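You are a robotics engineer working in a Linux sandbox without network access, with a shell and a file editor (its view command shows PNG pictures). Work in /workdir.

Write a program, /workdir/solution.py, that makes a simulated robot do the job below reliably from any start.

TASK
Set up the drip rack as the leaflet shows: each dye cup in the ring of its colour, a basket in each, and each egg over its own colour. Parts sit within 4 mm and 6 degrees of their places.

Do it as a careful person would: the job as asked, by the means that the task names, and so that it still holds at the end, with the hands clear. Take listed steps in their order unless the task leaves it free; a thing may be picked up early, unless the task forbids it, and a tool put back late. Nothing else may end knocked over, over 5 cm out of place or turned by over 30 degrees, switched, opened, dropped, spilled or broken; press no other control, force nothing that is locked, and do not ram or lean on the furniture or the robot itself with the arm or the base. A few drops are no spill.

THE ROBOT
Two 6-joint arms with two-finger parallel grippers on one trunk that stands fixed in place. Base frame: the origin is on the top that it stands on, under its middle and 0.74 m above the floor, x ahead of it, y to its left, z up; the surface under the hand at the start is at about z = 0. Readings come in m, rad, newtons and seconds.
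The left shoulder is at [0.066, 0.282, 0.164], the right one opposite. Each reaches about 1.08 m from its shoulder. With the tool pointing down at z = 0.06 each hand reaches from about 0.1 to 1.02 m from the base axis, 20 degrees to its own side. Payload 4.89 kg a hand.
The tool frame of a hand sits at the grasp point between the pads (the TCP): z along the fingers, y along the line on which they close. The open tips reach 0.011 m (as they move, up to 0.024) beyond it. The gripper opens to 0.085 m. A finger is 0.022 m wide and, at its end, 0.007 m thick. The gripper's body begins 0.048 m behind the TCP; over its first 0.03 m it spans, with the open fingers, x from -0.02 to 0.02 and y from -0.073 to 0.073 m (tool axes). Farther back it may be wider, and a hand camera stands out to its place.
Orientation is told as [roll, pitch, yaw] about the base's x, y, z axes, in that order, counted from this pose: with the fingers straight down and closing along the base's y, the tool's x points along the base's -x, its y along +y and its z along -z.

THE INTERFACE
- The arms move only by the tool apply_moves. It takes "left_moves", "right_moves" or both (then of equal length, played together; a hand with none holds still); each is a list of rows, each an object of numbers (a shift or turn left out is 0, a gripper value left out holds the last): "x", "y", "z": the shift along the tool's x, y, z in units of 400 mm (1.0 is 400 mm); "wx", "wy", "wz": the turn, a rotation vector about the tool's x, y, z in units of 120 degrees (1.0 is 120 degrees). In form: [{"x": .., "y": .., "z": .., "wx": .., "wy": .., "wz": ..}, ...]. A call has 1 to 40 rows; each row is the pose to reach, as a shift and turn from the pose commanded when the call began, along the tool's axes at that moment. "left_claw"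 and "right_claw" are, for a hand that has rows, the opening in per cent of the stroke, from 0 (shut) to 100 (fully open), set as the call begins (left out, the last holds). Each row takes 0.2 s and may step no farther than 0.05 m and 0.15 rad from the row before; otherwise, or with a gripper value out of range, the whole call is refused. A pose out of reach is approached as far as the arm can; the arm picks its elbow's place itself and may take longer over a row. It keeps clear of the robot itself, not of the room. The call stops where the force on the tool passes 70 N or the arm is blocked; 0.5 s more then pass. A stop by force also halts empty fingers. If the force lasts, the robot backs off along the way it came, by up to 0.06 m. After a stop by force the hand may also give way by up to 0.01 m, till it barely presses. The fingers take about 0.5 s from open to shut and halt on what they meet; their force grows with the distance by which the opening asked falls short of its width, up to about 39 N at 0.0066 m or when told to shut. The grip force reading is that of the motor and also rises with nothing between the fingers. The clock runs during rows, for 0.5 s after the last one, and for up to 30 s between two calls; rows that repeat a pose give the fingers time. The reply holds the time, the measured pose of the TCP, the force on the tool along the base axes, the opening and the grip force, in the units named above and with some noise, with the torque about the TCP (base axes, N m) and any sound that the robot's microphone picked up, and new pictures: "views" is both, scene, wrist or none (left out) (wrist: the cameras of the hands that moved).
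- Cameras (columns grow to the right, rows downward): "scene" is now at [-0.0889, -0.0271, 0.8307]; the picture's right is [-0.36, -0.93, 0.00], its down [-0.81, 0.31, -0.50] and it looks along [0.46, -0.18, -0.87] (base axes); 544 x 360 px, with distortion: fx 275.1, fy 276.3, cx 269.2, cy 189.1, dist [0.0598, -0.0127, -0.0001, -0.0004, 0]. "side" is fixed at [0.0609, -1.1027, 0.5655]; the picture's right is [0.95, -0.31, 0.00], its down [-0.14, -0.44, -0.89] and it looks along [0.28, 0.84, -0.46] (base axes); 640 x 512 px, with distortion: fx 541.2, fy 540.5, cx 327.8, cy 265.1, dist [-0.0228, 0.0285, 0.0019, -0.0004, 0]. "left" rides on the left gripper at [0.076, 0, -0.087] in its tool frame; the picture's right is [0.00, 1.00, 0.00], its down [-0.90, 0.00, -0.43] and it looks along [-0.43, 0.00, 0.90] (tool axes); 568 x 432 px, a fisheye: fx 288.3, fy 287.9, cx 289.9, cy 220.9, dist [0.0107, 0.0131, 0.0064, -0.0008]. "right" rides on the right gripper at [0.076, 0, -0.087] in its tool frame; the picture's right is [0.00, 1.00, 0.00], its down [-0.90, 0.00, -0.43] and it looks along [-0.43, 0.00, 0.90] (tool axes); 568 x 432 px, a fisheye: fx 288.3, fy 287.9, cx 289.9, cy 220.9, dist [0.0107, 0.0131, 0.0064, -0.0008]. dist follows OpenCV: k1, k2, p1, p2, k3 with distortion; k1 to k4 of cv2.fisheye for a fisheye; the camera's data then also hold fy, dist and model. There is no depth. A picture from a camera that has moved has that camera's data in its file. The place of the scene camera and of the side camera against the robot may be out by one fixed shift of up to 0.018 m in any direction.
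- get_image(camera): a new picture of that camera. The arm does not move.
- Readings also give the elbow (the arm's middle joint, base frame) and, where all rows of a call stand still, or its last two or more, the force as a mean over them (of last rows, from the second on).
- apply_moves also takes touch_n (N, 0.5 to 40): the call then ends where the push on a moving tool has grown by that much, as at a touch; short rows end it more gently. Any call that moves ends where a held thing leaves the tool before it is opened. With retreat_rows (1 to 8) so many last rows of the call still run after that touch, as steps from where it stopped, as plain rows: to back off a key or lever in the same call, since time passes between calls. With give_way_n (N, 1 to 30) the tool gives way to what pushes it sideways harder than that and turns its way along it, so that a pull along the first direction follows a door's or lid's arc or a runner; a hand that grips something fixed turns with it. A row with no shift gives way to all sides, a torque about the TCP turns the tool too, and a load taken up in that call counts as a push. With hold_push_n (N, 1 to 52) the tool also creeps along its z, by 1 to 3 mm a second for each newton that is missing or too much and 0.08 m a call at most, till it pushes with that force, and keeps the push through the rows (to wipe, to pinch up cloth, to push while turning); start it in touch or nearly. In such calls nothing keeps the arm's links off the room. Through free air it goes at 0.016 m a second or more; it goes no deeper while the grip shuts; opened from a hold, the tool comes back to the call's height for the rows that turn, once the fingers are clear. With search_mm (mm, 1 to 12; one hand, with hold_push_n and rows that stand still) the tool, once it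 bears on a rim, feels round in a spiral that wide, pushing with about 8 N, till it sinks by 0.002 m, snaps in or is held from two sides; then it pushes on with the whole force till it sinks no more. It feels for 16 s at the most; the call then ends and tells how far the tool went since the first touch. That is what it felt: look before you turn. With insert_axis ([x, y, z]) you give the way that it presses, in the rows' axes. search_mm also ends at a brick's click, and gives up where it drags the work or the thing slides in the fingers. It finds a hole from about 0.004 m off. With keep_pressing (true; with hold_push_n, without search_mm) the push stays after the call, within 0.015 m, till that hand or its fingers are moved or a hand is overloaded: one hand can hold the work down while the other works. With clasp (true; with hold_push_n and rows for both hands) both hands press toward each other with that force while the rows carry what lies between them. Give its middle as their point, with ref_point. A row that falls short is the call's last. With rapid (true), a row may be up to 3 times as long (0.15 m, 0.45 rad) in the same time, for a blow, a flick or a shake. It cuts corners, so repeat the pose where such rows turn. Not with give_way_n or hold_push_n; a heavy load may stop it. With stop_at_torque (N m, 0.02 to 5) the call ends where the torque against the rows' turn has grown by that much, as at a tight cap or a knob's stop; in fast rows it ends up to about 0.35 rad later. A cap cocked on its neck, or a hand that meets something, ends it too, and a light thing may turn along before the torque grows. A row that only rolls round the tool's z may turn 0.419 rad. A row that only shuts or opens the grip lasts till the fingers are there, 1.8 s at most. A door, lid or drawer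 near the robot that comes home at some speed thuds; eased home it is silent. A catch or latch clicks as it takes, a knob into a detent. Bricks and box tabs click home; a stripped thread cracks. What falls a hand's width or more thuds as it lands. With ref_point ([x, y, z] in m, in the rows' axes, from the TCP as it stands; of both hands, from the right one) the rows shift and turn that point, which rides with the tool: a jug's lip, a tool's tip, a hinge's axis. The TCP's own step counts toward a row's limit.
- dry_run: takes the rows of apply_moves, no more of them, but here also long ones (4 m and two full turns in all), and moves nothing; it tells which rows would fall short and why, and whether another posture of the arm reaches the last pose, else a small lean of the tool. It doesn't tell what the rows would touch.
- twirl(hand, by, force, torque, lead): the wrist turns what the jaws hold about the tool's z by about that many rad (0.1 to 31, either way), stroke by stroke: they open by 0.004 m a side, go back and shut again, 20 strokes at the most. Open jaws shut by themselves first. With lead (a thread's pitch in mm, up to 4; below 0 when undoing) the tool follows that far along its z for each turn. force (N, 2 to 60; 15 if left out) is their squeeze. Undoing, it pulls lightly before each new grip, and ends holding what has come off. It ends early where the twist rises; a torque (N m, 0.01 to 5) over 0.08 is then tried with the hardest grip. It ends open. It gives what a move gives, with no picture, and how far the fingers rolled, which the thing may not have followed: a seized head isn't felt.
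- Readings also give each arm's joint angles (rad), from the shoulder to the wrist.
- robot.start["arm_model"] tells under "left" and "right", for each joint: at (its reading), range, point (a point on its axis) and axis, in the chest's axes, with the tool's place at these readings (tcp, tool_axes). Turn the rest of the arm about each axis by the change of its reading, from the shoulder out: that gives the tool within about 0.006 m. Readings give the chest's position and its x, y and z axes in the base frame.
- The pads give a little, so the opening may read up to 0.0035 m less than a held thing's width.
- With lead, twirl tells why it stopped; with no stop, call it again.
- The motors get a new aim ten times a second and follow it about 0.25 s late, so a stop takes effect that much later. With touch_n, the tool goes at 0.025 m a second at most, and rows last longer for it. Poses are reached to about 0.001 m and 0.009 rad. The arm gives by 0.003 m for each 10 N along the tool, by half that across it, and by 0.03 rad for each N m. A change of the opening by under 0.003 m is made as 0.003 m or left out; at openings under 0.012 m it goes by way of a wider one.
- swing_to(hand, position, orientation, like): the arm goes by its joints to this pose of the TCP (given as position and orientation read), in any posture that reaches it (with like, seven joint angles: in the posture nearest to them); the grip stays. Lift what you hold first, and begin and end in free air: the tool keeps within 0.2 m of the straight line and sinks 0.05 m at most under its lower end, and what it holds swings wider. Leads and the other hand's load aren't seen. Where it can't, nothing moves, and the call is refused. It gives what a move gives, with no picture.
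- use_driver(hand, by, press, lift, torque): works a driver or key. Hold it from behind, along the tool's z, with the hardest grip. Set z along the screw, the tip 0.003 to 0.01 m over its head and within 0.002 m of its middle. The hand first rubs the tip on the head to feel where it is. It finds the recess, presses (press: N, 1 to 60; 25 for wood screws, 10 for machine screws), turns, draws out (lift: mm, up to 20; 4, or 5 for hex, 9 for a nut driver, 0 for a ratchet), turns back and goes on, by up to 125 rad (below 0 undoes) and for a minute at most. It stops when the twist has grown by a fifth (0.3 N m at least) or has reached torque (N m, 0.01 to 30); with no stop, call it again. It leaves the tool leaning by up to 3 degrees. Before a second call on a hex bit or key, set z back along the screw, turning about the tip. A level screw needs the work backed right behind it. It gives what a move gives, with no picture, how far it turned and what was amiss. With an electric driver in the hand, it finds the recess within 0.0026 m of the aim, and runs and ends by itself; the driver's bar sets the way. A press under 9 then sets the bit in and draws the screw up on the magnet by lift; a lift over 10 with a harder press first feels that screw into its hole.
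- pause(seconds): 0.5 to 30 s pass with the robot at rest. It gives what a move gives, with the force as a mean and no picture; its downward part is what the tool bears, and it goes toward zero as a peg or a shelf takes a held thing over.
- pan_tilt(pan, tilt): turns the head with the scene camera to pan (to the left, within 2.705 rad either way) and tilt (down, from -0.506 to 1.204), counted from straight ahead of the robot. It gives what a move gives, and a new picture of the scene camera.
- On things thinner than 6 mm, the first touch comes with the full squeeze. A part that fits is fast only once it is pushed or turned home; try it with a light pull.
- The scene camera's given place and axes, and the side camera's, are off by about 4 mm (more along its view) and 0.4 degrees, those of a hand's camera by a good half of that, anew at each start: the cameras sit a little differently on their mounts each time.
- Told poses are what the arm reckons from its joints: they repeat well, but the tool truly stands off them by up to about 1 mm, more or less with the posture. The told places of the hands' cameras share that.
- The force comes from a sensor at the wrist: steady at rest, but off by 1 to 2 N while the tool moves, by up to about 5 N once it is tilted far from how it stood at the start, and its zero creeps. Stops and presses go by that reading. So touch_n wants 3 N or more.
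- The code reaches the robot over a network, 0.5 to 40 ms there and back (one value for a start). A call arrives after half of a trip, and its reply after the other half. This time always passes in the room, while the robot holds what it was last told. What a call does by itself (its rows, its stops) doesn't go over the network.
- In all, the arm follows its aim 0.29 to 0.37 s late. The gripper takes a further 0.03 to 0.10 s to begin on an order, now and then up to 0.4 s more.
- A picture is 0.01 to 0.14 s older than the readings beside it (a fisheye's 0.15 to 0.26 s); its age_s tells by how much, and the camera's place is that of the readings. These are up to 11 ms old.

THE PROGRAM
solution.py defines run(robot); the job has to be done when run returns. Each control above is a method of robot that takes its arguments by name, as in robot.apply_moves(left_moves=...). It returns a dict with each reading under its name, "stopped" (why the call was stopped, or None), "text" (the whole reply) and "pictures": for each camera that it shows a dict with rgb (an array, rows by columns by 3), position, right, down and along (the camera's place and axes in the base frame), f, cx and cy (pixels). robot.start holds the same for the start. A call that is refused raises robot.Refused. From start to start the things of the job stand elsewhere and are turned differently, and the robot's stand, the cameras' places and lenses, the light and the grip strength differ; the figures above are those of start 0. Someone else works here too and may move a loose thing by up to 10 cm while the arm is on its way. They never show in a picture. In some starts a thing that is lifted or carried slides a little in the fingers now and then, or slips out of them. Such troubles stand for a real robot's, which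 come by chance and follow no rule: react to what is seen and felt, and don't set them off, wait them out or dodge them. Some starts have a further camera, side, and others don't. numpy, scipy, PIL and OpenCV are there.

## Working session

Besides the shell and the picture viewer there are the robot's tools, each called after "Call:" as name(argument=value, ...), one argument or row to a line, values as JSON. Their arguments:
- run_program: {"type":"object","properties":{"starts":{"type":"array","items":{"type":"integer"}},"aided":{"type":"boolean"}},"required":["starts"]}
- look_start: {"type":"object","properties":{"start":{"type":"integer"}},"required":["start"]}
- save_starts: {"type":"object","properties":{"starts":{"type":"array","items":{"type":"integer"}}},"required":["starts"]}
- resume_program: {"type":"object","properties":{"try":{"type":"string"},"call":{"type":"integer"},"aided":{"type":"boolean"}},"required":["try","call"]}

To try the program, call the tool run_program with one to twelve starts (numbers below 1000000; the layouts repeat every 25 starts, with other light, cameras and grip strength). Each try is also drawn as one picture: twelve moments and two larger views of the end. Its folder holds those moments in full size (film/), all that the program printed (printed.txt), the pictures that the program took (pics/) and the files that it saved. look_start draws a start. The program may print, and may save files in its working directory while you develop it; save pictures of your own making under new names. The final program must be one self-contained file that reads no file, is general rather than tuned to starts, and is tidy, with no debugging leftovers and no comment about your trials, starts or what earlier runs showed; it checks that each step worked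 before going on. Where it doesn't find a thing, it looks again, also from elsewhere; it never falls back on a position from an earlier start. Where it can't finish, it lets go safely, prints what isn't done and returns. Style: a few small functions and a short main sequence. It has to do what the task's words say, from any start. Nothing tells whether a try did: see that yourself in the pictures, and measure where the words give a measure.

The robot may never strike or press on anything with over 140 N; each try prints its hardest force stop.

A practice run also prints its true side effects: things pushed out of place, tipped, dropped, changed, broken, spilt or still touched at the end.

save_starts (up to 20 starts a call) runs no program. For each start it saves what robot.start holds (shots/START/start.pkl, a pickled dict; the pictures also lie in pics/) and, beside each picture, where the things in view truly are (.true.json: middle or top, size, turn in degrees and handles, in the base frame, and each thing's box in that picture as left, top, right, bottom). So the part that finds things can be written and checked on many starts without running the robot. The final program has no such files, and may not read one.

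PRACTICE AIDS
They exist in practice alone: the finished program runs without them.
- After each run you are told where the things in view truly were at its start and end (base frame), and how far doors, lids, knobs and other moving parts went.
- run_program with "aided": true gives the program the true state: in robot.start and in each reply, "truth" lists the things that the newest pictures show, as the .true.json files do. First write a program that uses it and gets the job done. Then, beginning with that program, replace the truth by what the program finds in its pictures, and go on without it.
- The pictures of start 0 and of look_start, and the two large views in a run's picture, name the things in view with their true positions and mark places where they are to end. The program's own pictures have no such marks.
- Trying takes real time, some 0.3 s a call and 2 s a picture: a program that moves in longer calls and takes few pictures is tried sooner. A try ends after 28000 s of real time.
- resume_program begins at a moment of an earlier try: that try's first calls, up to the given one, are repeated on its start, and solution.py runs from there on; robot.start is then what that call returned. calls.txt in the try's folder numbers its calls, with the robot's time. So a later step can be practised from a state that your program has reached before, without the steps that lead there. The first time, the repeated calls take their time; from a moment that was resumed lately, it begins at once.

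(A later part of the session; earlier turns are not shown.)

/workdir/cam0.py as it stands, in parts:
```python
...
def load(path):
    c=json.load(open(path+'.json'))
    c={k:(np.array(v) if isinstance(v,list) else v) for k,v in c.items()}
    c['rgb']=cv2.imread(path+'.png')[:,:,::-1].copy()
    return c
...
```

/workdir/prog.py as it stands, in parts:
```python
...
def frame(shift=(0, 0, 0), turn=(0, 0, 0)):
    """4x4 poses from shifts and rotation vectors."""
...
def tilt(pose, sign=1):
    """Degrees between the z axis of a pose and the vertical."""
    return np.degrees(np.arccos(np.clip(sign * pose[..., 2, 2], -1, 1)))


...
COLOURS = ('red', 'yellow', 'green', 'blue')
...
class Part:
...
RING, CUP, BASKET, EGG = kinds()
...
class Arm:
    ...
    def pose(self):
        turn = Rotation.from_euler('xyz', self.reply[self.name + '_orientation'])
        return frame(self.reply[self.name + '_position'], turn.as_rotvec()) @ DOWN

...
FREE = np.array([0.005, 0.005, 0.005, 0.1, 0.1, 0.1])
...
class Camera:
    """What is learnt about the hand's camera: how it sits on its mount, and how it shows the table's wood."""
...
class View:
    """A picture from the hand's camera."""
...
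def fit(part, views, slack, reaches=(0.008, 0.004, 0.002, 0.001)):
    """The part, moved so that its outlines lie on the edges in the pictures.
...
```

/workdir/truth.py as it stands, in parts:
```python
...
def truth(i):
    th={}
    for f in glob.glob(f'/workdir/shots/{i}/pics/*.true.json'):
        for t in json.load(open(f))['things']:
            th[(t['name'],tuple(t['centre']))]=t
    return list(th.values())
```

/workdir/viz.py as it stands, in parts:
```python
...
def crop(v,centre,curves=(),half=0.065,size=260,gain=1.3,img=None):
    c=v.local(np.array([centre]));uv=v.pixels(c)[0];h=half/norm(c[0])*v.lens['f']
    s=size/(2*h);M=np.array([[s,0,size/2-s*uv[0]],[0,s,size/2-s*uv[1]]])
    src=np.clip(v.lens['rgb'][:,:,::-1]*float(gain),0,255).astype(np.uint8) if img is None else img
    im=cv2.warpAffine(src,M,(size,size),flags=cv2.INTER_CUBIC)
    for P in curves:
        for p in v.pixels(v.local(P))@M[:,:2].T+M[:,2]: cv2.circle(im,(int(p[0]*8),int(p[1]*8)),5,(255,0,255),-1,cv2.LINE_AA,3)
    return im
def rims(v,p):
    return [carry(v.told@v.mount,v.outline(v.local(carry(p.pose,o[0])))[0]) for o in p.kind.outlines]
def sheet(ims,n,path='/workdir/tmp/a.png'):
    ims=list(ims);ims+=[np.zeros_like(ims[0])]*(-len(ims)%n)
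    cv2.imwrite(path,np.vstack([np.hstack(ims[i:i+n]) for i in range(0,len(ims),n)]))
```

```bash
cd /workdir && cat src/20_arm.py src/40_plan.py
```

```text
# ---------------------------------------------------------------- the arms

UPPER, FORE, SIDEWAYS, WRIST, HAND = 0.425, 0.392, 0.134, 0.1, 0.242      # link lengths
STROKE = 0.085
PARKED = np.array([1.57, -0.45, 1.1, 0.65, 1.57, 0.0])      # joints with the arm folded behind its base
READY = np.array([0.0, -0.25, 1.8, 1.55, 1.57, 0.0])        # joints with the hand high in front of its base


class Arm:
    """Kinematics and moves of one arm. The left arm is the mirror image of the right one."""

    def __init__(self, robot, name):
        model = robot.start['arm_model'][name]
        self.robot, self.name, self.reply = robot, name, robot.start
        self.mirror = np.array([1, -1 if name == 'left' else 1, 1])
        self.base = np.add(model['point'][0], robot.start['chest position'])
        self.limits = np.delete(model['range'], 2, 0)

    @property
    def pose(self):
        turn = Rotation.from_euler('xyz', self.reply[self.name + '_orientation'])
        return frame(self.reply[self.name + '_position'], turn.as_rotvec()) @ DOWN

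    @property
    def joints(self):
        return np.delete(self.reply[self.name + '_joint angles'], 2)

    @property
    def gap(self):
        return self.reply[self.name + '_finger_gap']

    def inverse(self, pose):
        """Joints for tool poses, elbow up; NaN where out of reach."""
        x, z = pose[..., :3, 0] * self.mirror, pose[..., :3, 2] * self.mirror
        wrist = (pose[..., :3, 3] - self.base) * self.mirror - HAND * z
        with np.errstate(invalid='ignore'):
            pan = np.arctan2(wrist[..., 1], wrist[..., 0]) - np.arcsin(SIDEWAYS / norm(wrist[..., :2]))
            out = np.stack([np.cos(pan), np.sin(pan), 0 * pan], -1)
            pitch = np.arctan2(-dot(z, out), -z[..., 2])
            link = np.cos(pitch)[..., None] * out - np.sin(pitch)[..., None] * Z
            a, b = dot(wrist - WRIST * link, out), (wrist - WRIST * link)[..., 2]
            elbow = np.arccos((a * a + b * b - UPPER ** 2 - FORE ** 2) / (2 * UPPER * FORE))
            lift = np.arctan2(a, b) - np.arctan2(FORE * np.sin(elbow), UPPER + FORE * np.cos(elbow))
            q = np.stack([pan, lift, elbow, lift + elbow - pitch, np.arccos(dot(z, np.cross(Z, out))),
                          np.arctan2(dot(x, np.cross(link, z)), -dot(x, link))], -1)
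        inside = (q > self.limits[:, 0] + 0.08) & (q < self.limits[:, 1] - 0.08) & (elbow[..., None] > 0.25)
        return np.where(inside.all(-1, keepdims=True), q, np.nan)

    def forward(self, q):
        """Tool poses, and the links as (start, end, radius) from the base outward."""
        pan, lift, elbow, wrist1, wrist2, roll = np.moveaxis(q, -1, 0)[..., None]
        out = np.cos(pan) * X + np.sin(pan) * Y
        side = np.cross(Z, out)
        bend = UPPER * (np.sin(lift) * out + np.cos(lift) * Z)
        w1 = bend + FORE * (np.sin(lift + elbow) * out + np.cos(lift + elbow) * Z)
        link = np.cos(lift + elbow - wrist1) * out - np.sin(lift + elbow - wrist1) * Z
        z = np.cross(side, link) * np.sin(wrist2) + side * np.cos(wrist2)
        x = np.cross(link, z) * np.sin(roll) - link * np.cos(roll)
        w2, w3 = w1 + SIDEWAYS * side, w1 + SIDEWAYS * side + WRIST * link
        links = [(0 * out - 0.16 * Z, 0 * out + 0.02 * Z, 0.06), (0.038 * side, 0.158 * side, 0.06),
                 (0.138 * side, bend + 0.138 * side, 0.05), (bend + 0.027 * side, bend + 0.147 * side, 0.055),
                 (bend, w1, 0.04), (w1 - 0.013 * side, w2, 0.05), (w2, w3, 0.05), (w3 - 0.02 * z, w3 + 0.1 * z, 0.045)]
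        pose = frame(self.base + (w3 + HAND * z) * self.mirror)
        pose[..., :3, :3] = np.stack([x * self.mirror, np.cross(z * self.mirror, x * self.mirror), z * self.mirror], -1)
        return pose, [(self.base + a * self.mirror, self.base + b * self.mirror, r) for a, b, r in links]

    def rows(self, poses):
        """Rows for a run of poses, with rotation vectors that go on smoothly past half a turn."""
        steps, rows, last = np.linalg.inv(self.pose) @ poses, [], np.zeros(3)
        for step, turn in zip(steps, rotvec(steps)):
            last = min(turn, turn - 2 * np.pi * unit(turn), key=lambda other: norm(other - last))
            values = np.r_[step[:3, 3] / 0.4, last / np.radians(120)]
            rows.append(dict(zip(('x', 'y', 'z', 'wx', 'wy', 'wz'), values.tolist())))
        return rows

    def call(self, rows, opening=None, **options):
        if opening is not None:
            options[self.name + '_claw'] = float(np.clip(100 * opening / STROKE, 0, 100))
        self.reply = self.robot.apply_moves(**{self.name + '_moves': rows}, **options)
        return not self.reply['stopped']

    def follow(self, poses, step=0.035, **options):
        """Move through densely spaced poses. False if the arm was stopped on the way."""
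        lengths = np.maximum(norm(np.diff(poses[:, :3, 3], axis=0)) / step,
                             norm(rotvec(np.linalg.inv(poses[:-1]) @ poses[1:])) / 0.11)
        along = np.r_[0, np.cumsum(lengths)]
        marks = np.linspace(0, along[-1], int(along[-1]) + 2)[1:]
        poses = poses[np.searchsorted(along, marks - 1e-9)]
        return all(self.call(self.rows(run), **options) for run in np.array_split(poses, len(poses) // 24 + 1))

    def straight(self, goal, **options):
        start, share = self.pose, np.linspace(0, 1, 200)[:, None]
        poses = frame(share * (goal - start)[:3, 3]) @ start @ frame(turn=share * rotvec(np.linalg.inv(start) @ goal))
        return self.follow(poses, **options)

    def swing(self, q):
        """Go by the joints to a posture, in stages short enough to keep the path known."""
        stages = int(np.abs(q - self.joints).max() / 0.9) + 1
        for stage in np.linspace(self.joints, q, stages + 1)[1:]:
            pose = self.forward(stage)[0] @ DOWN
            self.reply = self.robot.swing_to(
                hand=self.name, position=pose[:3, 3].tolist(), like=np.insert(stage, 2, 0).tolist(),
                orientation=Rotation.from_matrix(pose[:3, :3]).as_euler('xyz').tolist())

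    def fold(self, posture):
        """Raise the hand above the base, turn the base, and take a posture."""
        self.swing(np.r_[self.joints[0], PARKED[1:5], self.joints[5]])
        self.swing(np.r_[posture[0], PARKED[1:5], posture[5]])
        self.swing(posture)


# ---------------------------------------------------------------- planning

LIFT = 0.15     # how far the hand stays above a grip on its way
POLE = (np.array([-0.06, 0, 0]), np.array([-0.1, 0, 0.85]), 0.04)      # carries the robot's head


@dataclass(eq=False)
class Grip:
    pose: np.ndarray    # of the tool, in the part's frame
    width: float        # of the part between the pads
    opening: float      # before and after
    cost: float
    group: tuple        # grips of one group differ only by a spin about the part's axis
    final: bool         # exact enough to put the part in the rack

    @cached_property
    def balls(self):
        return np.r_[gripper(self.opening), gripper(self.width)[:6], gripper(self.width)[:6] * [1, -1, 1, 1]]


def grips(kind, point, depth, width, opening, spins, cost=0.0, corner=0.0, axes=np.eye(4), final=True):
    """Grips at all leans on a point of a part, so deep between the pads, that clear the part itself."""
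    found, skin, balls = [], cKDTree(kind.skin), gripper(opening)
    for lean in range(-180, 180, 15):
        contact = frame((corner * np.sign(lean), 0, depth - fingertip(width)))
        for spin in spins:
            pose = frame(point) @ about(Z, spin) @ axes @ about(Y, lean) @ DOWN @ contact
            if (skin.query(carry(pose, balls[:, :3]))[0] > balls[:, 3] + 0.002).all():
                found.append(Grip(pose, width, opening, cost, (width, lean, spin * (kind is BASKET)), final))
    return found


SPINS = range(0, 360, 15)
GRIPS = {CUP: grips(CUP, 0.0345 * Z, 0.017, 0.0675, STROKE, SPINS),
         BASKET: grips(BASKET, (TAB_RADIUS, 0, TAB_TOP - 0.01), 0.012, 0.003, 0.026, (90, 270))
         + grips(BASKET, -0.001 * Z, 0.01, 0.075, STROKE, SPINS, 2, final=False),
         EGG: grips(EGG, 0 * Z, 0.006, 0.0425, 0.064, SPINS, corner=0.005)
         + grips(EGG, 0 * Z, 0.012, 0.055, 0.072, [0], 4, axes=about(X, 90), final=False)}


def to_link(points, start, end, radius):
    start, axis = start[..., None, :], (end - start)[..., None, :]
    return norm(points - start - np.clip(dot(points - start, axis) / dot(axis, axis), 0, 1)[..., None] * axis) - radius


def beads(links):
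    """Centres and radii of balls along links."""
    centres = [start + share * (end - start) for start, end, _ in links for share in np.linspace(0, 1, 6)]
    return np.stack(centres, -2), np.repeat([link[2] for link in links], 6)


def short_of(margin, clearance, scale):
    return (np.maximum(margin - clearance, 0) / scale) ** 2


def raised(pose, height):
    return frame(np.asarray(height)[..., None] * Z) @ pose


class Planner:
    """Weighs poses and ways of one arm against the robot itself, the known things and the rest of the room."""

    def __init__(self, arm, fixed, room=None, things=()):
        self.arm, self.room = arm, room
        self.fixed = [POLE, *fixed]
        self.things = cKDTree(np.concatenate([[-Z], *(carry(thing.pose, thing.kind.skin) for thing in things)]))

    def hazard(self, tools, balls):
        """The cost of each tool pose; infinite where the arm can't be there or would touch something."""
        q = self.arm.inverse(tools)
        able, cost = ~np.isnan(q[:, 0]), np.full(len(tools), np.inf)
        if not able.any():
            return cost
        balls = np.broadcast_to(balls, (len(tools),) + balls.shape[-2:])[able]
        hand, sizes, links = carry(tools[able], balls[..., :3]), balls[..., 3], self.arm.forward(q[able])[1]
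        (wrist, wrist_sizes), (upper, upper_sizes) = beads(links[5:]), beads(links[1:5])
        own = np.min([(to_link(hand, *link) - sizes).min(1) for link in links[:3] + links[4:5] + self.fixed]
                     + [(to_link(wrist, *link) - wrist_sizes).min(1) for link in links[:3] + self.fixed]
                     + [(to_link(upper, *link) - upper_sizes).min(1) for link in self.fixed], 0)
        near = (np.minimum(self.things.query(hand, distance_upper_bound=0.06)[0], hand[..., 2]) - sizes).min(1)
        cost[able] = np.where((own < 0.028) | (near < 0.0012), np.inf, short_of(0.05, own, 0.015) + short_of(0.008, near, 0.004))
        if self.room:
            free = np.c_[self.room.clearance(hand) - sizes, self.room.clearance(wrist) - wrist_sizes].min(1)
            cost[able] += short_of(0.015, free, 0.007)
        return cost

    def effort(self, tools, balls):
        """The cost of coming straight down to each tool pose, and of leaving it."""
        balls = np.broadcast_to(balls, (len(tools),) + balls.shape[-2:])
        lean, askew = tilt(tools, -1), np.degrees(np.arcsin(np.clip(tools[:, 2, 1], -1, 1)))
        worst = np.where((lean < 63) & (abs(askew) < 25), 0, np.inf)
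        for height in (0, LIFT, 0.012, 0.025, 0.04, 0.06, 0.09, 0.12):
            left = worst < np.inf
            worst[left] = np.maximum(worst[left], self.hazard(raised(tools[left], height), balls[left]))
        return worst + (lean / 40) ** 2 + (askew / 8) ** 2

    def efforts(self, kind, pose):
        return self.effort(pose @ np.array([grip.pose for grip in GRIPS[kind]]), np.array([grip.balls for grip in GRIPS[kind]]))

    def route(self, goal, balls):
        """The safest of several ways to a tool pose: back from the wall, across, and forward again."""
        ends, ways = np.array([self.arm.pose, goal]), []
        start, end = self.arm.joints, self.arm.inverse(goal)
        for front, floor in grid([0.8, 0.46, 0.38, 0.3], [0, 0.25, 0.36]):
            turns = ends.copy()
            turns[:, 0, 3], turns[:, 2, 3] = np.minimum(ends[:, 0, 3], front), np.maximum(ends[:, 2, 3], floor)
            stops = np.r_[[start], self.arm.inverse(turns), [end]]
            stops[1:3, 5] = start[5], end[5]
            way = self.arm.forward(np.linspace(stops[:-1], stops[1:], 150, axis=1).reshape(-1, 6))[0]
            way[:, 0, 3] = np.minimum(way[:, 0, 3], np.repeat([ends[0, 0, 3], max(turns[:, 0, 3].max(), 0.36), goal[0, 3]], 150))
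            if not np.isnan(stops).any() and (self.room or front < 0.5):
                hazards = self.hazard(way[::5], balls)
                ways.append((hazards.max() + hazards.mean() + 2 * norm(np.diff(way[:, :3, 3], axis=0)).sum(), way))
        return min(ways, key=lambda way: way[0], default=(np.inf, None))


def best_grip(kind, first, second, final):
    """Cost and grip for taking a part where its grips cost `first` and leaving it where they cost `second`."""
    least = {}
    for grip, cost in zip(GRIPS[kind], second):
        least[grip.group] = min(cost, least.get(grip.group, np.inf))
    costs = [cost + least[grip.group] + grip.cost if grip.final or not final else np.inf for grip, cost in zip(GRIPS[kind], first)]
    return min(costs), GRIPS[kind][np.argmin(costs)]
```

```bash
cd /workdir && cat src/30_vision.py
```

```text
# ---------------------------------------------------------------- seeing

FLAT = np.array([0.02, 0.02, 1e-5, 1e-4, 1e-4, 0.5])    # slack of a fit: shifts and turns, base axes
FREE = np.array([0.005, 0.005, 0.005, 0.1, 0.1, 0.1])
MOUNT = np.array([0.002, 0.002, 0.002, 0.005, 0.005, 0.005])
CELL = 0.003
TABLE_X, TABLE_Y = np.arange(-0.1, 0.8, CELL), np.arange(-1.3, 0.5, CELL)


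class Camera:
    """What is learnt about the hand's camera: how it sits on its mount, and how it shows the table's wood."""

    def __init__(self):
        self.mount, self.wood = np.eye(4), (0.15, -0.65)

    def shades(self, rgb):
        """How much each pixel has of each colour, and where it may show the bare table."""
        red, green, blue = np.moveaxis(np.log(rgb + 4), -1, 0)
        u, v = red - green, blue - green
        wood = (abs(u - 0.2) < 0.15) & (abs(v + 0.7) < 0.4)
        if wood.mean() > 0.3:
            self.wood = np.median(u[wood]), np.median(v[wood])
        u, v = u - self.wood[0], v - self.wood[1]
        margins = {'red': np.minimum(u - 0.25, u + 0.5 * v - 0.1), 'yellow': np.minimum(-v - 0.3, 0.4 - abs(u)),
                   'green': np.minimum(-u - 0.45, -v - 0.3 * u), 'blue': np.minimum(-u - 0.35, v + 0.3 * u - 0.1)}
        maps = {name: np.clip(margin / 0.25 + 0.8, 0, 3) for name, margin in margins.items()}
        plain = cv2.morphologyEx(green, cv2.MORPH_GRADIENT, np.ones((3, 3))) < 0.2
        wood = plain & (cv2.blur(u - 0.3 * v, (3, 3)) > -0.055) & (u < 0.25) & (v > -0.45)
        usual = cv2.resize(ndimage.median_filter(green[::8, ::8], 15), green.shape[::-1])
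        for name, mask in (('wood', wood), ('bare', wood & (green < usual + 0.22))):
            maps[name] = cv2.dilate(cv2.erode(np.float32(mask), np.ones((11, 11))), np.ones((9, 9)))
        return dict(maps, white=2 * np.minimum(red, blue + 0.3))


class View:
    """A picture from the hand's camera."""

    def __init__(self, camera, picture, tool, opening):
        self.lens, self.mount, self.told, self.planes = picture, camera.mount, np.eye(4), {}
        self.told[:3] = np.transpose([picture[key] for key in ('right', 'down', 'along', 'position')])
        rgb = cv2.GaussianBlur(picture['rgb'].astype(np.float32), (0, 0), 0.7)
        clear = cv2.erode(np.float32(cv2.blur(rgb.max(-1), (3, 3)) > 4), np.ones((7, 7)), borderValue=0)
        balls = gripper(opening)[:-2]
        for centre, radius in zip(self.local(carry(tool, balls[:, :3])), balls[:, 3]):
            size = picture['f'] * radius / norm(centre) + 3
            cv2.circle(clear, self.pixels(centre).astype(int).tolist(), int(size), 0, -1)
        self.maps = dict(camera.shades(rgb), rgb=rgb, clear=clear)

    def local(self, points):
        return carry(np.linalg.inv(self.told @ self.mount), points)

    def pixels(self, points):
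        """Where points of the camera's frame show in the picture."""
        off = norm(points[..., :2])[..., None] + 1e-9
        angle = np.arctan2(off, points[..., 2:])
        bent = angle * np.polyval(np.r_[self.lens['dist'][::-1], 1], angle * angle)
        return points[..., :2] * bent / off * [self.lens['f'], self.lens['fy']] + [self.lens['cx'], self.lens['cy']]

    def read(self, name, pixels):
        count, image = pixels.size // 2, self.maps[name]
        rows = np.resize(pixels.astype(np.float32), (count // 256 + 1, 256, 2))
        values = cv2.remap(image, rows, None, cv2.INTER_LINEAR).reshape(-1, *image.shape[2:])
        return values[:count].reshape(pixels.shape[:-1] + image.shape[2:])

    def table(self, height):
        """Where the cells of a level plane over the table show."""
        if height not in self.planes:
            cells = grid(TABLE_X, TABLE_Y, [height]).reshape(len(TABLE_X), -1, 3)
            self.planes[height] = self.pixels(self.local(cells)).astype(np.float32)
        return self.planes[height]

    def outline(self, points, count=48):
        """Evenly spaced points on the silhouette of a convex piece, and its outward normals in the picture."""
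        pixels = self.pixels(points)
        flat = points[:, :2] / points[:, 2:]
        hull = cv2.convexHull(flat.astype(np.float32), returnPoints=False)[:, 0]
        hull = np.r_[hull, hull[0]]
        along = np.r_[0, np.cumsum(norm(np.diff(pixels[hull], axis=0)))]
        marks = np.linspace(0, along[-1], count, endpoint=False)
        rim = np.stack([np.interp(marks, along, values) for values in points[hull].T], -1)
        ahead = self.pixels(np.roll(rim, -1, 0)) - self.pixels(np.roll(rim, 1, 0))
        return rim, unit(ahead[:, ::-1] * [1, -1])

    def edges(self, colour, points, normals, reach):
        """For each outline point: pixels along its normal to the edge of the colour, and how sure that is."""
        start = self.pixels(points)
        steps = np.linspace(-1, 1, 21) * (reach * self.lens['f'] / norm(points) + 1)[:, None]

        def at(name, offsets):
            return self.read(name, start[:, None] + offsets[..., None] * normals[:, None])

        def slope(offsets):
            return norm(at('rgb', offsets + 0.8) - at('rgb', offsets - 0.8))

        change = np.clip(at(colour, steps - 2) - at(colour, steps + 2), 0, 1)
        best = np.argmax(change * np.sqrt(slope(steps)), 1)[:, None]
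        near = np.take_along_axis(steps, best, 1) + np.linspace(-1.5, 1.5, 13)
        peak = slope(near)
        peak = np.maximum(peak - 0.6 * peak.max(1, keepdims=True), 0) + 1e-9
        return dot(near, peak) / peak.sum(1), np.take_along_axis(change, best, 1)[:, 0]


def traces(part, views, reach):
    """Per view and outline: the view, the points in its frame, their normals, edge offsets and certainties."""
    for view in views:
        centre = view.local(part.place[None])[0]
        if centre[2] > 0.5 * norm(centre):
            for piece, side, *colour in part.kind.outlines:
                points, normals = view.outline(view.local(carry(part.pose, piece)))
                shown = view.read('clear', view.pixels(points)) > 0.9
                if shown.sum() > 12:
                    points, normals = points[shown], side * normals[shown]
                    yield view, points, normals, *view.edges(*colour or [part.colour], points, normals, reach)


def slopes(view, points, normals, centre):
    """How far outline points move along their normals as a part, or else the camera, shifts and turns."""
    pull = np.stack([dot(view.pixels(points + 1e-5 * axis) - view.pixels(points), normals) / 1e-5 for axis in (X, Y, Z)], -1)
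    to_base = (view.told @ view.mount)[:3, :3].T
    return np.c_[pull @ to_base, np.cross(points - view.local(centre[None]), pull) @ to_base, -pull, np.cross(pull, points)]


def fit(part, views, slack, reaches=(0.008, 0.004, 0.002, 0.001)):
    """The part, moved so that its outlines lie on the edges in the pictures.

    With twelve values of slack, the last six let the camera move on its mount as well.
    """
    change, moved = np.zeros(len(slack)), replace(part)
    for reach in reaches:
        found = list(traces(moved, views, reach))
        if not found:
            break
        rates = np.concatenate([slopes(*trace[:3], moved.place) for trace in found])[:, :len(slack)]
        offsets, sure = np.concatenate([trace[3:] for trace in found], 1)
        step = np.zeros(len(slack))
        for width in np.array([4, 2, 1, 1]) * (0.4 + 200 * reach):
            weighted = rates.T * sure / (1 + ((offsets - rates @ step) / width) ** 2) ** 2
            step = np.linalg.solve(weighted @ rates + np.diag(slack ** -2), weighted @ offsets - change / slack ** 2)
        change += step
        moved.pose = frame(part.place + change[:3], change[3:6]) @ frame(-part.place) @ part.pose
        if len(slack) > 6:
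            views[0].mount[:] = frame(change[6:9], change[9:])
    agree = {}
    for view, _, _, offsets, sure in traces(moved, views, 0.001):
        agree.setdefault(view, []).extend(sure / (1 + offsets ** 2))
    agree = {view: np.sum(values) / max(len(values), 30) for view, values in agree.items()}
    moved.match = sum(sorted(agree.values())[-3:]) / min(len(views), 3)
    moved.views = [view for view in agree if agree[view] > 0.7 * max(agree.values())]
    return moved


def spots(kind, colour, views, count):
    """The places that look most like a kind of thing in the pictures, laid flat on the table."""
    height, inner, outer, past = kind.mark
    radius = CELL * np.hypot(*np.mgrid[-20:21, -20:21])
    on, off = (radius >= inner) & (radius <= outer), (abs(radius - past - 0.004) < 0.004) | (radius < inner - 0.012)
    total, shown = 0, 1
    for view in views:
        pixels = view.table(height)
        shade = view.read(colour, pixels).clip(max=2 if colour in COLOURS else None)
        whole = cv2.erode(view.read('clear', pixels), np.uint8(radius < past)) > 0.9
        total, shown = total + whole * cv2.filter2D(shade, -1, on / on.sum() - off / off.sum()), shown + whole
    likeness = total / shown
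    rows, columns = np.nonzero((likeness == cv2.dilate(likeness, np.ones((15, 15)))) & (likeness > 0.1))
    best = np.argsort(-likeness[rows, columns])[:count]
    return np.c_[TABLE_X[rows], TABLE_Y[columns], 0 * rows][best]


def turned(basket):
    """A basket, spun so that its spokes, and then the top of its tab, lie on white in the pictures."""
    def whiteness(marks, poses):
        for view in basket.views:
            pixels = view.pixels(view.local(carry(poses, marks)))
            flange = np.median(view.read('white', view.pixels(view.local(carry(basket.pose, lathe(0.032, 0))))))
            yield np.where(view.read('clear', pixels) > 0.9, view.read('white', pixels) - flange, 0)

    poses = basket.pose @ about(Z, np.arange(0, 60, 2))
    score = sum((white.mean(1) for white in whiteness(SPOKES, poses)), np.zeros(30))
    poses = poses[np.argmax(score)] @ spun(np.eye(4), 6)
    score = sum((np.clip(white.mean(1) + 0.7, -1.5, 0) for white in whiteness(TAB_EDGE, poses)), np.zeros(6))
    return replace(basket, pose=poses[np.argmax(score)])


def recognise(kind, colour, spot, views):
    """The best fit of a kind of thing at rest near a spot."""
    parts = [fit(Part(kind, colour, frame(spot) @ rest), views, FLAT) for rest in kind.rests]
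    if kind is BASKET:
        parts = [fit(turned(part), views, FLAT, (0.001,)) for part in parts]
    return max(parts, key=lambda part: part.match)


def find(kind, colour, views, known, count=1):
    """Up to so many things of a kind that the pictures show apart from the known ones."""
    found = []
    tried = [recognise(kind, colour, spot, views) for spot in spots(kind, colour, views, count + 3)]
    for part in sorted(tried, key=lambda part: -part.match):
        if part.match > 0.45 and all(norm(part.place - other.place) > 0.035 for other in known + found):
            found.append(part)
    return found[:count]


def find_rack(views):
    """The rack, its frame on the table with x toward the back, and the place of each ring in that frame."""
    rings = [max((recognise(RING, colour, spot, views) for spot in spots(RING, colour, views, 3)),
                 key=lambda ring: ring.match) for colour in COLOURS]
    places = np.array([ring.place for ring in rings]) - RING_HEIGHT * Z
    middle = places.mean(0)
    row = np.linalg.svd(places - middle)[2][0]
    row *= np.sign(row[1])
    slots = {colour: (round(dot(place - middle, row) / RING_PITCH - 0.5) + 0.5) * RING_PITCH * Y
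             for colour, place in zip(COLOURS, places)}
    outlines = [(points + slots[colour] + RING_HEIGHT * Z, side, colour) for colour in COLOURS for points, side in RING.outlines]
    kind = Kind('rack', outlines, box((-0.048, -0.19, 0.002), (0.048, 0.19, RING_HEIGHT), 0.008), (), [])
    return fit(Part(kind, '', frame(middle, -np.arcsin(row[0]) * Z)), views, FLAT), slots


def unknown(view, parts):
    """Where a picture shows something other than the gripper and the known parts."""
    mask = view.maps['clear'].copy()
    for part in parts:
        points = view.local(carry(part.pose, part.kind.skin))
        points = points[points[:, 2] > 0.3 * norm(points)]
        if len(points):
            hull = cv2.convexHull(view.pixels(points).astype(np.int32))
            cv2.polylines(cv2.fillConvexPoly(mask, hull, 0), [hull], True, 0, 9)
    return mask


class Room:
    """The space left by the wall and by whatever else stands on the table: where the table shows through."""
    VOXEL, TALLEST = 0.006, 0.275
    CORNER, SIZE = np.array([-0.03, -1.25, 0.003]), (140, 300, 70)

    def __init__(self, views, parts, base):
        for view in views:
            view.maps['unknown'] = unknown(view, parts)
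        cells = self.CORNER + self.VOXEL * grid(*map(np.arange, self.SIZE[:2]), [0])
        bare, strange = self.votes(views, 'bare', cells)
        table = (bare > np.maximum(strange, 1)).reshape(self.SIZE[:2]).sum(1) > 5
        covered = (strange > 3 * bare) & (norm(cells[:, :2] - base[:2]) > 0.12)
        covered = ndimage.binary_opening(covered.reshape(self.SIZE[:2]), np.ones((4, 4))).ravel()
        blocked = np.zeros((len(cells), self.SIZE[2]), bool)
        blocked[covered, :2] = True
        for layer in range(2, int(self.TALLEST / self.VOXEL)):
            wood, strange = self.votes(views, 'wood', cells[covered] + layer * self.VOXEL * Z)
            covered[covered] = strange >= 3 * wood
            blocked[:, layer] = covered
        blocked = blocked.reshape(self.SIZE)
        blocked[np.nonzero(table)[0].max() + 1:] = True
        self.space = self.VOXEL * (ndimage.distance_transform_edt(~blocked) - ndimage.distance_transform_edt(blocked))

    @staticmethod
    def votes(views, name, points):
        """How many pictures show the table at each point, and how many something strange."""
        table = strange = 0
        for view in views:
            pixels = view.pixels(view.local(points))
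            counts, wood = view.read('unknown', pixels) > 0.9, view.read(name, pixels) > 0.5
            table, strange = table + (counts & wood), strange + (counts & ~wood)
        return table, strange

    def clearance(self, points):
        """Distance of points to the nearest such thing; below zero inside it."""
        index = np.moveaxis(points - self.CORNER, -1, 0) / self.VOXEL
        return ndimage.map_coordinates(self.space, index, order=1, mode='nearest') - self.VOXEL / 2
```

```bash
cd /workdir && cat solution.py && cat t1.py t10.py viz.py data.py truth.py && ls runs | tail -30
```

```text
import sys,pickle
sys.path.insert(0,'/workdir')
from prog import *
def run(robot):
    L,R=Arm(robot,'left'),Arm(robot,'right')
    log=[];T=list(robot.start['truth'])
    L.fold(PARKED)
    if not abs(R.inverse(R.pose)-R.joints).max()<0.1: R.fold(READY)
    def snap(G):
        q=R.inverse(G)
        if np.isnan(q).any(): print('unreachable',G[:3,3]);return
        R.follow(R.forward(np.linspace(R.joints,q,200))[0],step=0.045);R.call([{},{}],views='wrist')
        log.append((R.reply['pictures']['right'],R.pose));T.extend(R.reply['truth'])
    for y in np.linspace(0.2,-0.85,7): snap(frame([0.46,y,0.33])@about(Z,-90)@DOWN)
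    for y in np.linspace(-0.95,0.1,7): snap(frame([0.33,y,0.33])@about(Z,90)@DOWN)
    rack=[t for t in T if t['name']=='drip rack'][0]['centre']
    for dx,dy,yaw in((-0.03,-0.06,0),(-0.03,0.06,0),(0,0,90),(0,0,-90)):
        snap(frame([rack[0]+dx,rack[1]+dy,0.2])@about(Z,yaw)@DOWN)
    pickle.dump((log,list({(t['name'],tuple(t['centre'])):t for t in T}.values()),None),open('survey2.pkl','wb'))
from data import *;from prog import *
import time,sys
def tr(T,kind,col):
    n={'cup':col+' dye cup','egg':col+' egg','basket':'drip basket'}.get(kind.name)
    return [t for t in T if t['name']==n]
def prep(log,T):
    cam=Camera();mount=cam.mount
    V=[View(cam,c,p,0.085) for c,p in log]
    rack,slots=find_rack(V[:14]);m0=rack.match
    rack=fit(rack,V,np.r_[FLAT,MOUNT])
    for v in V: v.planes={}
    r=[t for t in T if t['name']=='drip rack'][0]
    return V,rack,'rack %.2f>%.2f err %s yaw %.2f mount %s %s'%(m0,rack.match,((rack.place-[*r['centre'][:2],0])*1e3).round(1),np.degrees(rotvec(rack.pose)[2]),(mount[:3,3]*1e3).round(1),np.degrees(rotvec(mount)).round(2))
if __name__=='__main__':
  for name,log,T,sc in surveys():
    if len(sys.argv)>1 and not any(name.endswith(a) for a in sys.argv[1:]): continue
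    t0=time.time();V,rack,msg=prep(log,T)
    print(name,msg)
    for kind in (CUP,EGG,BASKET):
        out=[]
        for col in (COLOURS if kind is not BASKET else ['white']):
            S=spots(kind,col,V,8 if kind is BASKET else 2)
            for s in S:
                p=recognise(kind,col,s,V)
                tt=tr(T,kind,col)
                t=min(tt,key=lambda t:norm(p.place[:2]-t['centre'][:2])) if tt else None
                d=norm(p.place[:2]-t['centre'][:2]) if t else 9
                if d<0.02:
                    e=''
                    if kind in(EGG,BASKET):
                        ax=p.pose[:3,2 if kind is EGG else 0];yaw=[v for k,v in t.items() if 'yaw' in k or 'turn' in k][0]
                        e='/%d°'%((np.degrees(np.arctan2(ax[1],ax[0]))-yaw-(90 if kind is BASKET else 0)+180)%360-180) if abs(ax[2])<.7 else '/up%+d'%round(ax[2])
                    out.append('%s%.2f:%.1f%s'%(col[0].upper(),p.match,d*1e3,e))
                elif p.match>0.3: out.append('(%.2f)'%p.match)
        print('  ',kind.name,' '.join(out))
    print('  %.1fs'%(time.time()-t0))
import time;t0=time.time()
from prog import *
import pickle,sys
from truth import truth
print('import %.1f'%(time.time()-t0),{k.name:len(g) for k,g in GRIPS.items()})
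class R0: start=pickle.load(open('shots/0/start.pkl','rb'))
A,L=Arm(R0,'right'),Arm(R0,'left')
lp,ll=L.forward(PARKED);fixed=ll+[(ll[-1][1],lp[:3,3],0.08)]
RK=Kind('rack',[],box((-0.048,-0.19,0.002),(0.048,0.19,RING_HEIGHT),0.008),(),[])
def layout(i):
    P=[];rack=None
    for t in truth(i):
        n=t['name'];c=np.array(t['centre']);yaw=[v for k,v in t.items() if 'yaw' in k or 'turn' in k][0]
        if n=='drip rack': rack=Part(RK,'',frame([*c[:2],0]))
        elif n=='drip basket': P.append(Part(BASKET,'white',frame([*c[:2],.0215])@about(Z,yaw+90)))
        elif n.split()[0] in COLOURS and n.endswith('cup'): P.append(Part(CUP,n.split()[0],frame([*c[:2],.0375])))
        elif n.split()[0] in COLOURS and n.endswith('egg'): P.append(Part(EGG,n.split()[0],frame([*c[:2],.035]) if c[2]>.03 else frame([*c[:2],.0215])@about(Z,yaw)@about(Y,90)))
    return rack,P
if __name__=='__main__':
  for i in range(25):
    rack,P=layout(i)
    if rack is None: rack=layout(i+25)[0]
    if rack is None: print(i,'no rack');continue
    out=[];t0=time.time()
    for K in (CUP,BASKET,EGG):
        for k,p in enumerate([p for p in P if p.kind is K]):
            pl=Planner(A,fixed,None,[rack]+[o for o in P if o is not p])
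            j=COLOURS.index(p.colour) if K is not BASKET else k
            seat=rack.pose@frame([0,.132-.088*j,K.seat])
            e1=pl.efforts(K,p.pose);e2=pl.efforts(K,raised(seat,0.008*(K is EGG)))
            c,g=best_grip(K,e1,e2,True)
            anyc=min(e+g.cost for e,g in zip(e1,GRIPS[K]))
            if c>4+3*(K is EGG): out.append('%s(%.2f,%.2f r%.2f) %.0f/%.0f'%(K.name[0],*p.place[:2],norm(p.place[:2]-A.base[:2]),c,anyc))
            p.pose=seat
    print(i,len(P),'%.0fs'%(time.time()-t0),*out)
from prog import *
def crop(v,centre,curves=(),half=0.065,size=260,gain=1.3,img=None):
    c=v.local(np.array([centre]));uv=v.pixels(c)[0];h=half/norm(c[0])*v.lens['f']
    s=size/(2*h);M=np.array([[s,0,size/2-s*uv[0]],[0,s,size/2-s*uv[1]]])
    src=np.clip(v.lens['rgb'][:,:,::-1]*float(gain),0,255).astype(np.uint8) if img is None else img
    im=cv2.warpAffine(src,M,(size,size),flags=cv2.INTER_CUBIC)
    for P in curves:
        for p in v.pixels(v.local(P))@M[:,:2].T+M[:,2]: cv2.circle(im,(int(p[0]*8),int(p[1]*8)),5,(255,0,255),-1,cv2.LINE_AA,3)
    return im
def rims(v,p):
    return [carry(v.told@v.mount,v.outline(v.local(carry(p.pose,o[0])))[0]) for o in p.kind.outlines]
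def sheet(ims,n,path='/workdir/tmp/a.png'):
    ims=list(ims);ims+=[np.zeros_like(ims[0])]*(-len(ims)%n)
    cv2.imwrite(path,np.vstack([np.hstack(ims[i:i+n]) for i in range(0,len(ims),n)]))
import glob,pickle,numpy as np
def surveys():
    for f in sorted(glob.glob('/workdir/runs/*/survey2.pkl')):
        log,T,sc=pickle.load(open(f,'rb'))
        U=[]
        for t in T:
            if not any(u['name']==t['name'] and np.linalg.norm(np.subtract(u['centre'],t['centre']))<0.01 for u in U): U.append(t)
        yield f.split('/')[-2],log,U,sc
import json,glob,pickle,numpy as np
def truth(i):
    th={}
    for f in glob.glob(f'/workdir/shots/{i}/pics/*.true.json'):
        for t in json.load(open(f))['things']:
            th[(t['name'],tuple(t['centre']))]=t
    return list(th.values())
003_start0
004_start0
005_start0
006_start0
007_start13
007_start8
008_start100
008_start127
008_start155
008_start182
008_start216
008_start240
008_start270
008_start298
008_start324
008_start346
009_start400
009_start426
009_start452
009_start479
009_start508
009_start540
009_start566
009_start594
009_start620
009_start649
009_start661
009_start688
```

View /workdir/start0/pics/000_scene.png

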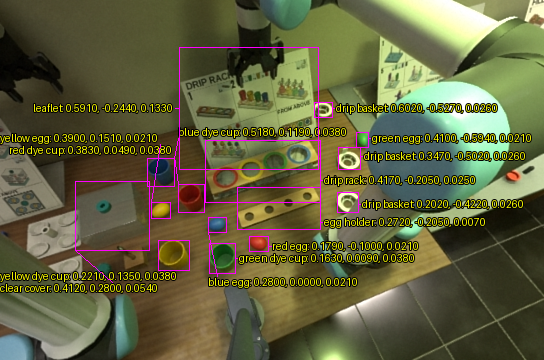

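```bash
cd /workdir && cat > t11.py <<'E'
from prog import *
from viz import *
import pickle
from truth import truth
for t in truth(24):
    if not any(c in t['name'] for c in COLOURS) and 'basket' not in t['name']: print(t)
D=pickle.load(open('runs/006_start0/tilt.pkl','rb'))
print(len(D),D[0][1],[ (np.round(p['position'],3),np.round(p['along'],2)) for p in D[0][0]])
E
python3 t11.py; ls runs/006_start0 runs/005_start0; cat runs/006_start0/printed.txt | head -40
```

```text
{'name': 'leaflet', 'centre': [0.566, -0.105, 0.133], 'size': [0.42, 0.193, 0.265], 'yaw': -90.0, 'tilt': 0, 'foot_top_z': [0.0, 0.265], 'box': [-48, 106, 121, 352]}
{'name': 'clear cover', 'centre': [0.362, 0.38, 0.054], 'size': [0.158, 0.142, 0.107], 'yaw': -90.0, 'tilt': 0, 'foot_top_z': [0.0, 0.107], 'box': [155, -75, 368, 74]}
{'name': 'drip rack', 'centre': [0.367, -0.105, 0.025], 'size': [0.38, 0.096, 0.05], 'yaw': -90.0, 'tilt': 0, 'foot_top_z': [0.0, 0.05], 'box': [-43, -6, 96, 117]}
{'name': 'egg tray', 'centre': [0.385, 0.565, 0.021], 'size': [0.142, 0.126, 0.042], 'yaw': -90.0, 'tilt': 0, 'foot_top_z': [0.0, 0.042], 'box': [352, -17, 485, 96]}
16 ([0.418, -0.073, 0.1], -150.0, 2) [(array([ 0.342, -0.075,  0.257]), array([ 0.43,  0.  , -0.9 ])), (array([ 0.32 , -0.047,  0.239]), array([ 0.69, -0.19, -0.7 ])), (array([ 0.383, -0.17 ,  0.238]), array([ 0.24,  0.67, -0.7 ]))]
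runs/005_start0:
calls.txt
film
film.png
pics
printed.txt
solution.py

runs/006_start0:
calls.txt
film
film.png
pics
printed.txt
solution.py
tilt.pkl
2 0 0 (0.042, 10.7) held ([0.418, -0.073, 0.102], -151.0, 2) after ([0.418, -0.073, 0.1], -150.0, 2)
7 0 0 (0.042, 13.7) held ([0.417, -0.073, 0.107], -150.0, 3) after ([0.418, -0.073, 0.1], -147.0, 3)
12 0 0 (0.0415, 11.0) held ([0.418, -0.073, 0.112], -147.0, 3) after ([0.418, -0.072, 0.1], -146.0, 4)
20 0 0 (0.0415, 10.6) held ([0.419, -0.073, 0.119], -146.0, 4) after ([0.418, -0.074, 0.1], -147.0, 4)
7 1 0 (0.0415, 11.4) held ([0.419, -0.073, 0.107], -147.0, 4) after ([0.419, -0.073, 0.1], -147.0, 4)
7 -1 0 (0.0415, 11.1) held ([0.418, -0.073, 0.107], -147.0, 5) after ([0.419, -0.073, 0.1], -147.0, 12)
7 2 0 (0.0415, 11.1) held ([0.421, -0.073, 0.107], -147.0, 12) after ([0.42, -0.073, 0.1], -146.0, 13)
7 -2 0 (0.0415, 11.0) held ([0.419, -0.073, 0.106], -146.0, 13) after ([0.419, -0.073, 0.1], -146.0, 13)
12 0 2 (0.0415, 11.0) held ([0.419, -0.071, 0.112], -146.0, 13) after ([0.419, -0.073, 0.1], -145.0, 13)
12 0 -2 (0.0415, 11.0) held ([0.419, -0.075, 0.112], -145.0, 13) after ([0.42, -0.073, 0.1], -145.0, 13)
3 2 0 (0.0415, 10.6) held ([0.422, -0.073, 0.102], -145.0, 13) after ([0.419, -0.074, 0.1], -147.0, 15)
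3 -2 0 (0.0415, 10.8) held ([0.417, -0.073, 0.102], -146.0, 14) after ([0.418, -0.073, 0.1], -146.0, 14)
7 0 4 (0.0415, 10.3) held ([0.417, -0.069, 0.106], -146.0, 15) after ([0.419, -0.074, 0.1], -145.0, 16)
7 4 0 (0.0415, 11.1) held ([0.423, -0.074, 0.106], -145.0, 16) after ([0.42, -0.073, 0.1], -145.0, 19)
7 0 -4 (0.0415, 11.0) held ([0.42, -0.077, 0.107], -144.0, 19) after ([0.42, -0.072, 0.1], -147.0, 21)
7 -4 0 (0.0415, 11.0) held ([0.416, -0.073, 0.107], -147.0, 21) after ([0.421, -0.073, 0.1], -143.0, 22)
```

```bash
cd /workdir && grep -n "tilt\|egg" runs/006_start0/solution.py | head -30; cat > t11.py <<'E'
from prog import *
from viz import *
import pickle
D=pickle.load(open('runs/006_start0/tilt.pkl','rb'))
camT=np.eye(4);camT[:3]=np.transpose([[0,1,0],[-.9,0,-.43],[-.43,0,.9],[.076,0,-.087]])
def view(cam,p,op=0.085):
    told=np.eye(4);told[:3]=np.transpose([p[k] for k in ('right','down','along','position')])
    return View(cam,p,told@np.linalg.inv(camT),op)
cam=Camera();ims=[]
for k,(pics,(c,yaw,t)) in enumerate(D):
    V=[view(cam,p) for p in pics]
    e=Part(EGG,'red',frame([.417,-.073,.1005]))
    out=[]
    for vs in (V,V[1:]):
        f=fit(fit(e,vs,FREE*[1,1,1,3,3,3]),vs,FREE,(0.001,))
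        out.append('%.1f az %4.0f m%.2f d%s'%(tilt(f.pose),np.degrees(np.arctan2(f.pose[1,2],f.pose[0,2])),f.match,((f.place-c)*1e3).round(1)))
    print(t,yaw,*out,sep=' | ')
    if k in(0,5,15): ims+=[crop(v,f.place,rims(v,f)) for v in V]
sheet(ims,3)
E
python3 t11.py
```

```text
15:        T=[t for t in b.last['truth'] if t['name']=='blue egg'][0];return T['centre'],T['yaw'],T['tilt']
25:    pickle.dump(log,open('tilt.pkl','wb'))
2 | -150.0 | 3.7 az  -21 m0.04 d[-6.7 -3.7  1.6] | 4.8 az   10 m0.02 d[-6.8 -1.8  0.3]
3 | -147.0 | 4.9 az    2 m0.05 d[-6.5 -4.2  0.9] | 6.1 az   14 m0.05 d[-6.4 -2.1 -1.5]
4 | -146.0 | 3.3 az  -19 m0.05 d[-6.9 -4.4  1.2] | 7.1 az   31 m0.04 d[-5.7  5.3  2.8]
4 | -147.0 | 6.6 az    6 m0.05 d[-4.9  4.7 -0.8] | 3.8 az    6 m0.04 d[-6.1  5.3  0.1]
4 | -147.0 | 8.1 az   26 m0.05 d[-7.8  3.7 -0.3] | 10.3 az   22 m0.05 d[-7.8  4.5 -1.5]
12 | -147.0 | 3.7 az   10 m0.04 d[-7.9 -3.5  1. ] | 4.4 az   21 m0.04 d[-7.9 -2.1 -1. ]
13 | -146.0 | 5.1 az   -6 m0.04 d[-7.5  3.8 -0.6] | 11.7 az   54 m0.04 d[-8.5  5.6  0.2]
13 | -146.0 | 9.0 az   23 m0.05 d[-7.6  3.9 -1.8] | 8.7 az   36 m0.04 d[-6.5  5.2  2.3]
13 | -145.0 | 4.4 az  -55 m0.06 d[-6.   4.1 -1.1] | 6.6 az   11 m0.04 d[-6.8  5.   1.1]
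13 | -145.0 | 11.0 az   34 m0.05 d[-7.9  4.2 -2.2] | 9.1 az   24 m0.06 d[-8.9  5.   0.4]
15 | -147.0 | 5.2 az  -62 m0.06 d[-4.9  4.9 -1.1] | 8.7 az   29 m0.04 d[-8.6  5.3  1. ]
14 | -146.0 | 4.5 az   38 m0.04 d[-8.2 -3.9  0.7] | 4.3 az   21 m0.03 d[-8.1 -2.1 -0.1]
16 | -145.0 | 5.7 az   14 m0.06 d[-8.3  4.7 -1.5] | 10.2 az   15 m0.05 d[-8.7  5.3 -2.1]
19 | -145.0 | 3.6 az  -25 m0.05 d[-8.8 -4.3 -0.5] | 7.6 az   19 m0.05 d[-8.6 -2.3  0.3]
21 | -147.0 | 2.4 az  -26 m0.04 d[-8.4 -4.1  1.3] | 6.2 az   27 m0.04 d[-8.4  5.5  2. ]
22 | -143.0 | 2.0 az  -28 m0.04 d[-9.1 -3.4  0.8] | 7.9 az  -41 m0.03 d[-9.8  4.9 -1. ]
```

```bash
cd /workdir && sed -i "s/'red'/'blue'/" t11.py && python3 t11.py; cat runs/006_start0/solution.py
```

```text
2 | -150.0 | 10.5 az   16 m0.53 d[-1.6  0.3 -2.4] | 9.2 az    1 m0.50 d[-1.8  0.2 -2.8]
3 | -147.0 | 11.7 az   -1 m0.54 d[-1.  -0.3 -2.6] | 14.4 az    3 m0.50 d[-0.9 -0.3 -2.6]
4 | -146.0 | 12.4 az   -0 m0.52 d[-1.3 -0.7 -2.8] | 10.8 az  -12 m0.49 d[-1.2 -0.6 -2.8]
4 | -147.0 | 11.6 az   -6 m0.54 d[-1.2 -0.3 -2.5] | 9.8 az  -19 m0.51 d[-1.2 -0.4 -2.7]
4 | -147.0 | 12.7 az   -2 m0.54 d[-1.4 -0.7 -2.7] | 12.5 az   -5 m0.54 d[-1.5 -0.7 -2.8]
12 | -147.0 | 18.5 az  -13 m0.53 d[-1.3 -0.5 -3. ] | 18.2 az  -12 m0.52 d[-1.3 -0.5 -3. ]
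13 | -146.0 | 21.0 az   -3 m0.53 d[-0.7 -0.3 -3.3] | 19.9 az   -6 m0.51 d[-0.7 -0.2 -3.4]
13 | -146.0 | 20.0 az   -8 m0.52 d[-0.6 -0.7 -3.4] | 20.2 az   -9 m0.51 d[-0.5 -0.7 -3.4]
13 | -145.0 | 19.9 az   -4 m0.54 d[-0.9 -0.8 -3.1] | 19.9 az   -5 m0.53 d[-0.8 -0.7 -3.1]
13 | -145.0 | 19.6 az    0 m0.50 d[-1.7 -0.5 -3.1] | 19.6 az   -1 m0.49 d[-1.5 -0.4 -3.1]
15 | -147.0 | 21.4 az   -1 m0.53 d[-1.2 -0.1 -3.1] | 20.7 az   -3 m0.50 d[-1.2 -0.  -3.1]
14 | -146.0 | 22.4 az    2 m0.52 d[-1.2 -0.3 -3.2] | 22.3 az    0 m0.52 d[-1.  -0.2 -3.2]
16 | -145.0 | 24.0 az   -4 m0.52 d[-1.2 -0.1 -3.2] | 25.8 az   -3 m0.49 d[-0.9 -0.1 -3.2]
19 | -145.0 | 27.5 az   -1 m0.54 d[-1.6 -0.7 -3.4] | 26.8 az   -3 m0.52 d[-1.4 -0.6 -3.3]
21 | -147.0 | 31.1 az   -7 m0.54 d[-0.8 -0.7 -3.3] | 30.2 az   -8 m0.52 d[-0.7 -0.7 -3.3]
22 | -143.0 | 31.1 az   -9 m0.55 d[-1.2 -0.5 -3. ] | 30.8 az  -10 m0.50 d[-1.2 -0.5 -3. ]
import sys,os,io,contextlib
sys.path.insert(0,'/workdir')
from base0 import *
d=np.radians
def tip(g): return 0.011+np.sqrt(.0575**2-(g/2-.0055)**2)-.044
def Rz(a): return Rot.from_euler('z',a).as_matrix()
def run(robot):
    b=Bot(robot)
    def go(p,R,**k):
        b.cmd['right']=b.meas('right')
        with contextlib.redirect_stdout(io.StringIO()): return b.go('right',np.array(p),R,**k)
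    def grip(w,**k):
        b.last=robot.apply_moves(right_moves=[{}]*3,right_claw=w/0.0853*100,**k);return b.last['right_finger_gap'],b.last['right_grip_force']
    def tr():
        T=[t for t in b.last['truth'] if t['name']=='blue egg'][0];return T['centre'],T['yaw'],T['tilt']
    up=np.array([0,0,1.]);e=np.array([0.4175,-0.073,0.1005]);R=rpy2R([0,0,0]);p=e+(tip(0.043)-0.0035)*up
    log=[]
    for h,dx,dy in[(2,0,0),(7,0,0),(12,0,0),(20,0,0),(7,1,0),(7,-1,0),(7,2,0),(7,-2,0),(12,0,2),(12,0,-2),(3,2,0),(3,-2,0),(7,0,4),(7,4,0),(7,0,-4),(7,-4,0)]:
        go(p+0.05*up,R,claw=65);go(p,R,step=0.02);g=grip(0.039);go(p+np.array([dx,dy,h])*1e-3,R,step=0.005);go(p+np.array([dx,dy,h])*1e-3,R,views='wrist');a=tr();grip(0.05);go(p+0.05*up,R,views='wrist');c=tr()
        V=[b.last['pictures']['right']]
        for yaw in(-15,70):
            R2=Rz(d(yaw))@rpy2R([0,d(-20),0]);go(e+0.05*up-0.03*R2[:,2]-0.01*R2[:,0],R2,views='wrist',hold=2);V.append(b.last['pictures']['right'])
        log.append((V,c))
        print(h,dx,dy,g,'held',a,'after',c)
    pickle.dump(log,open('tilt.pkl','wb'))
```

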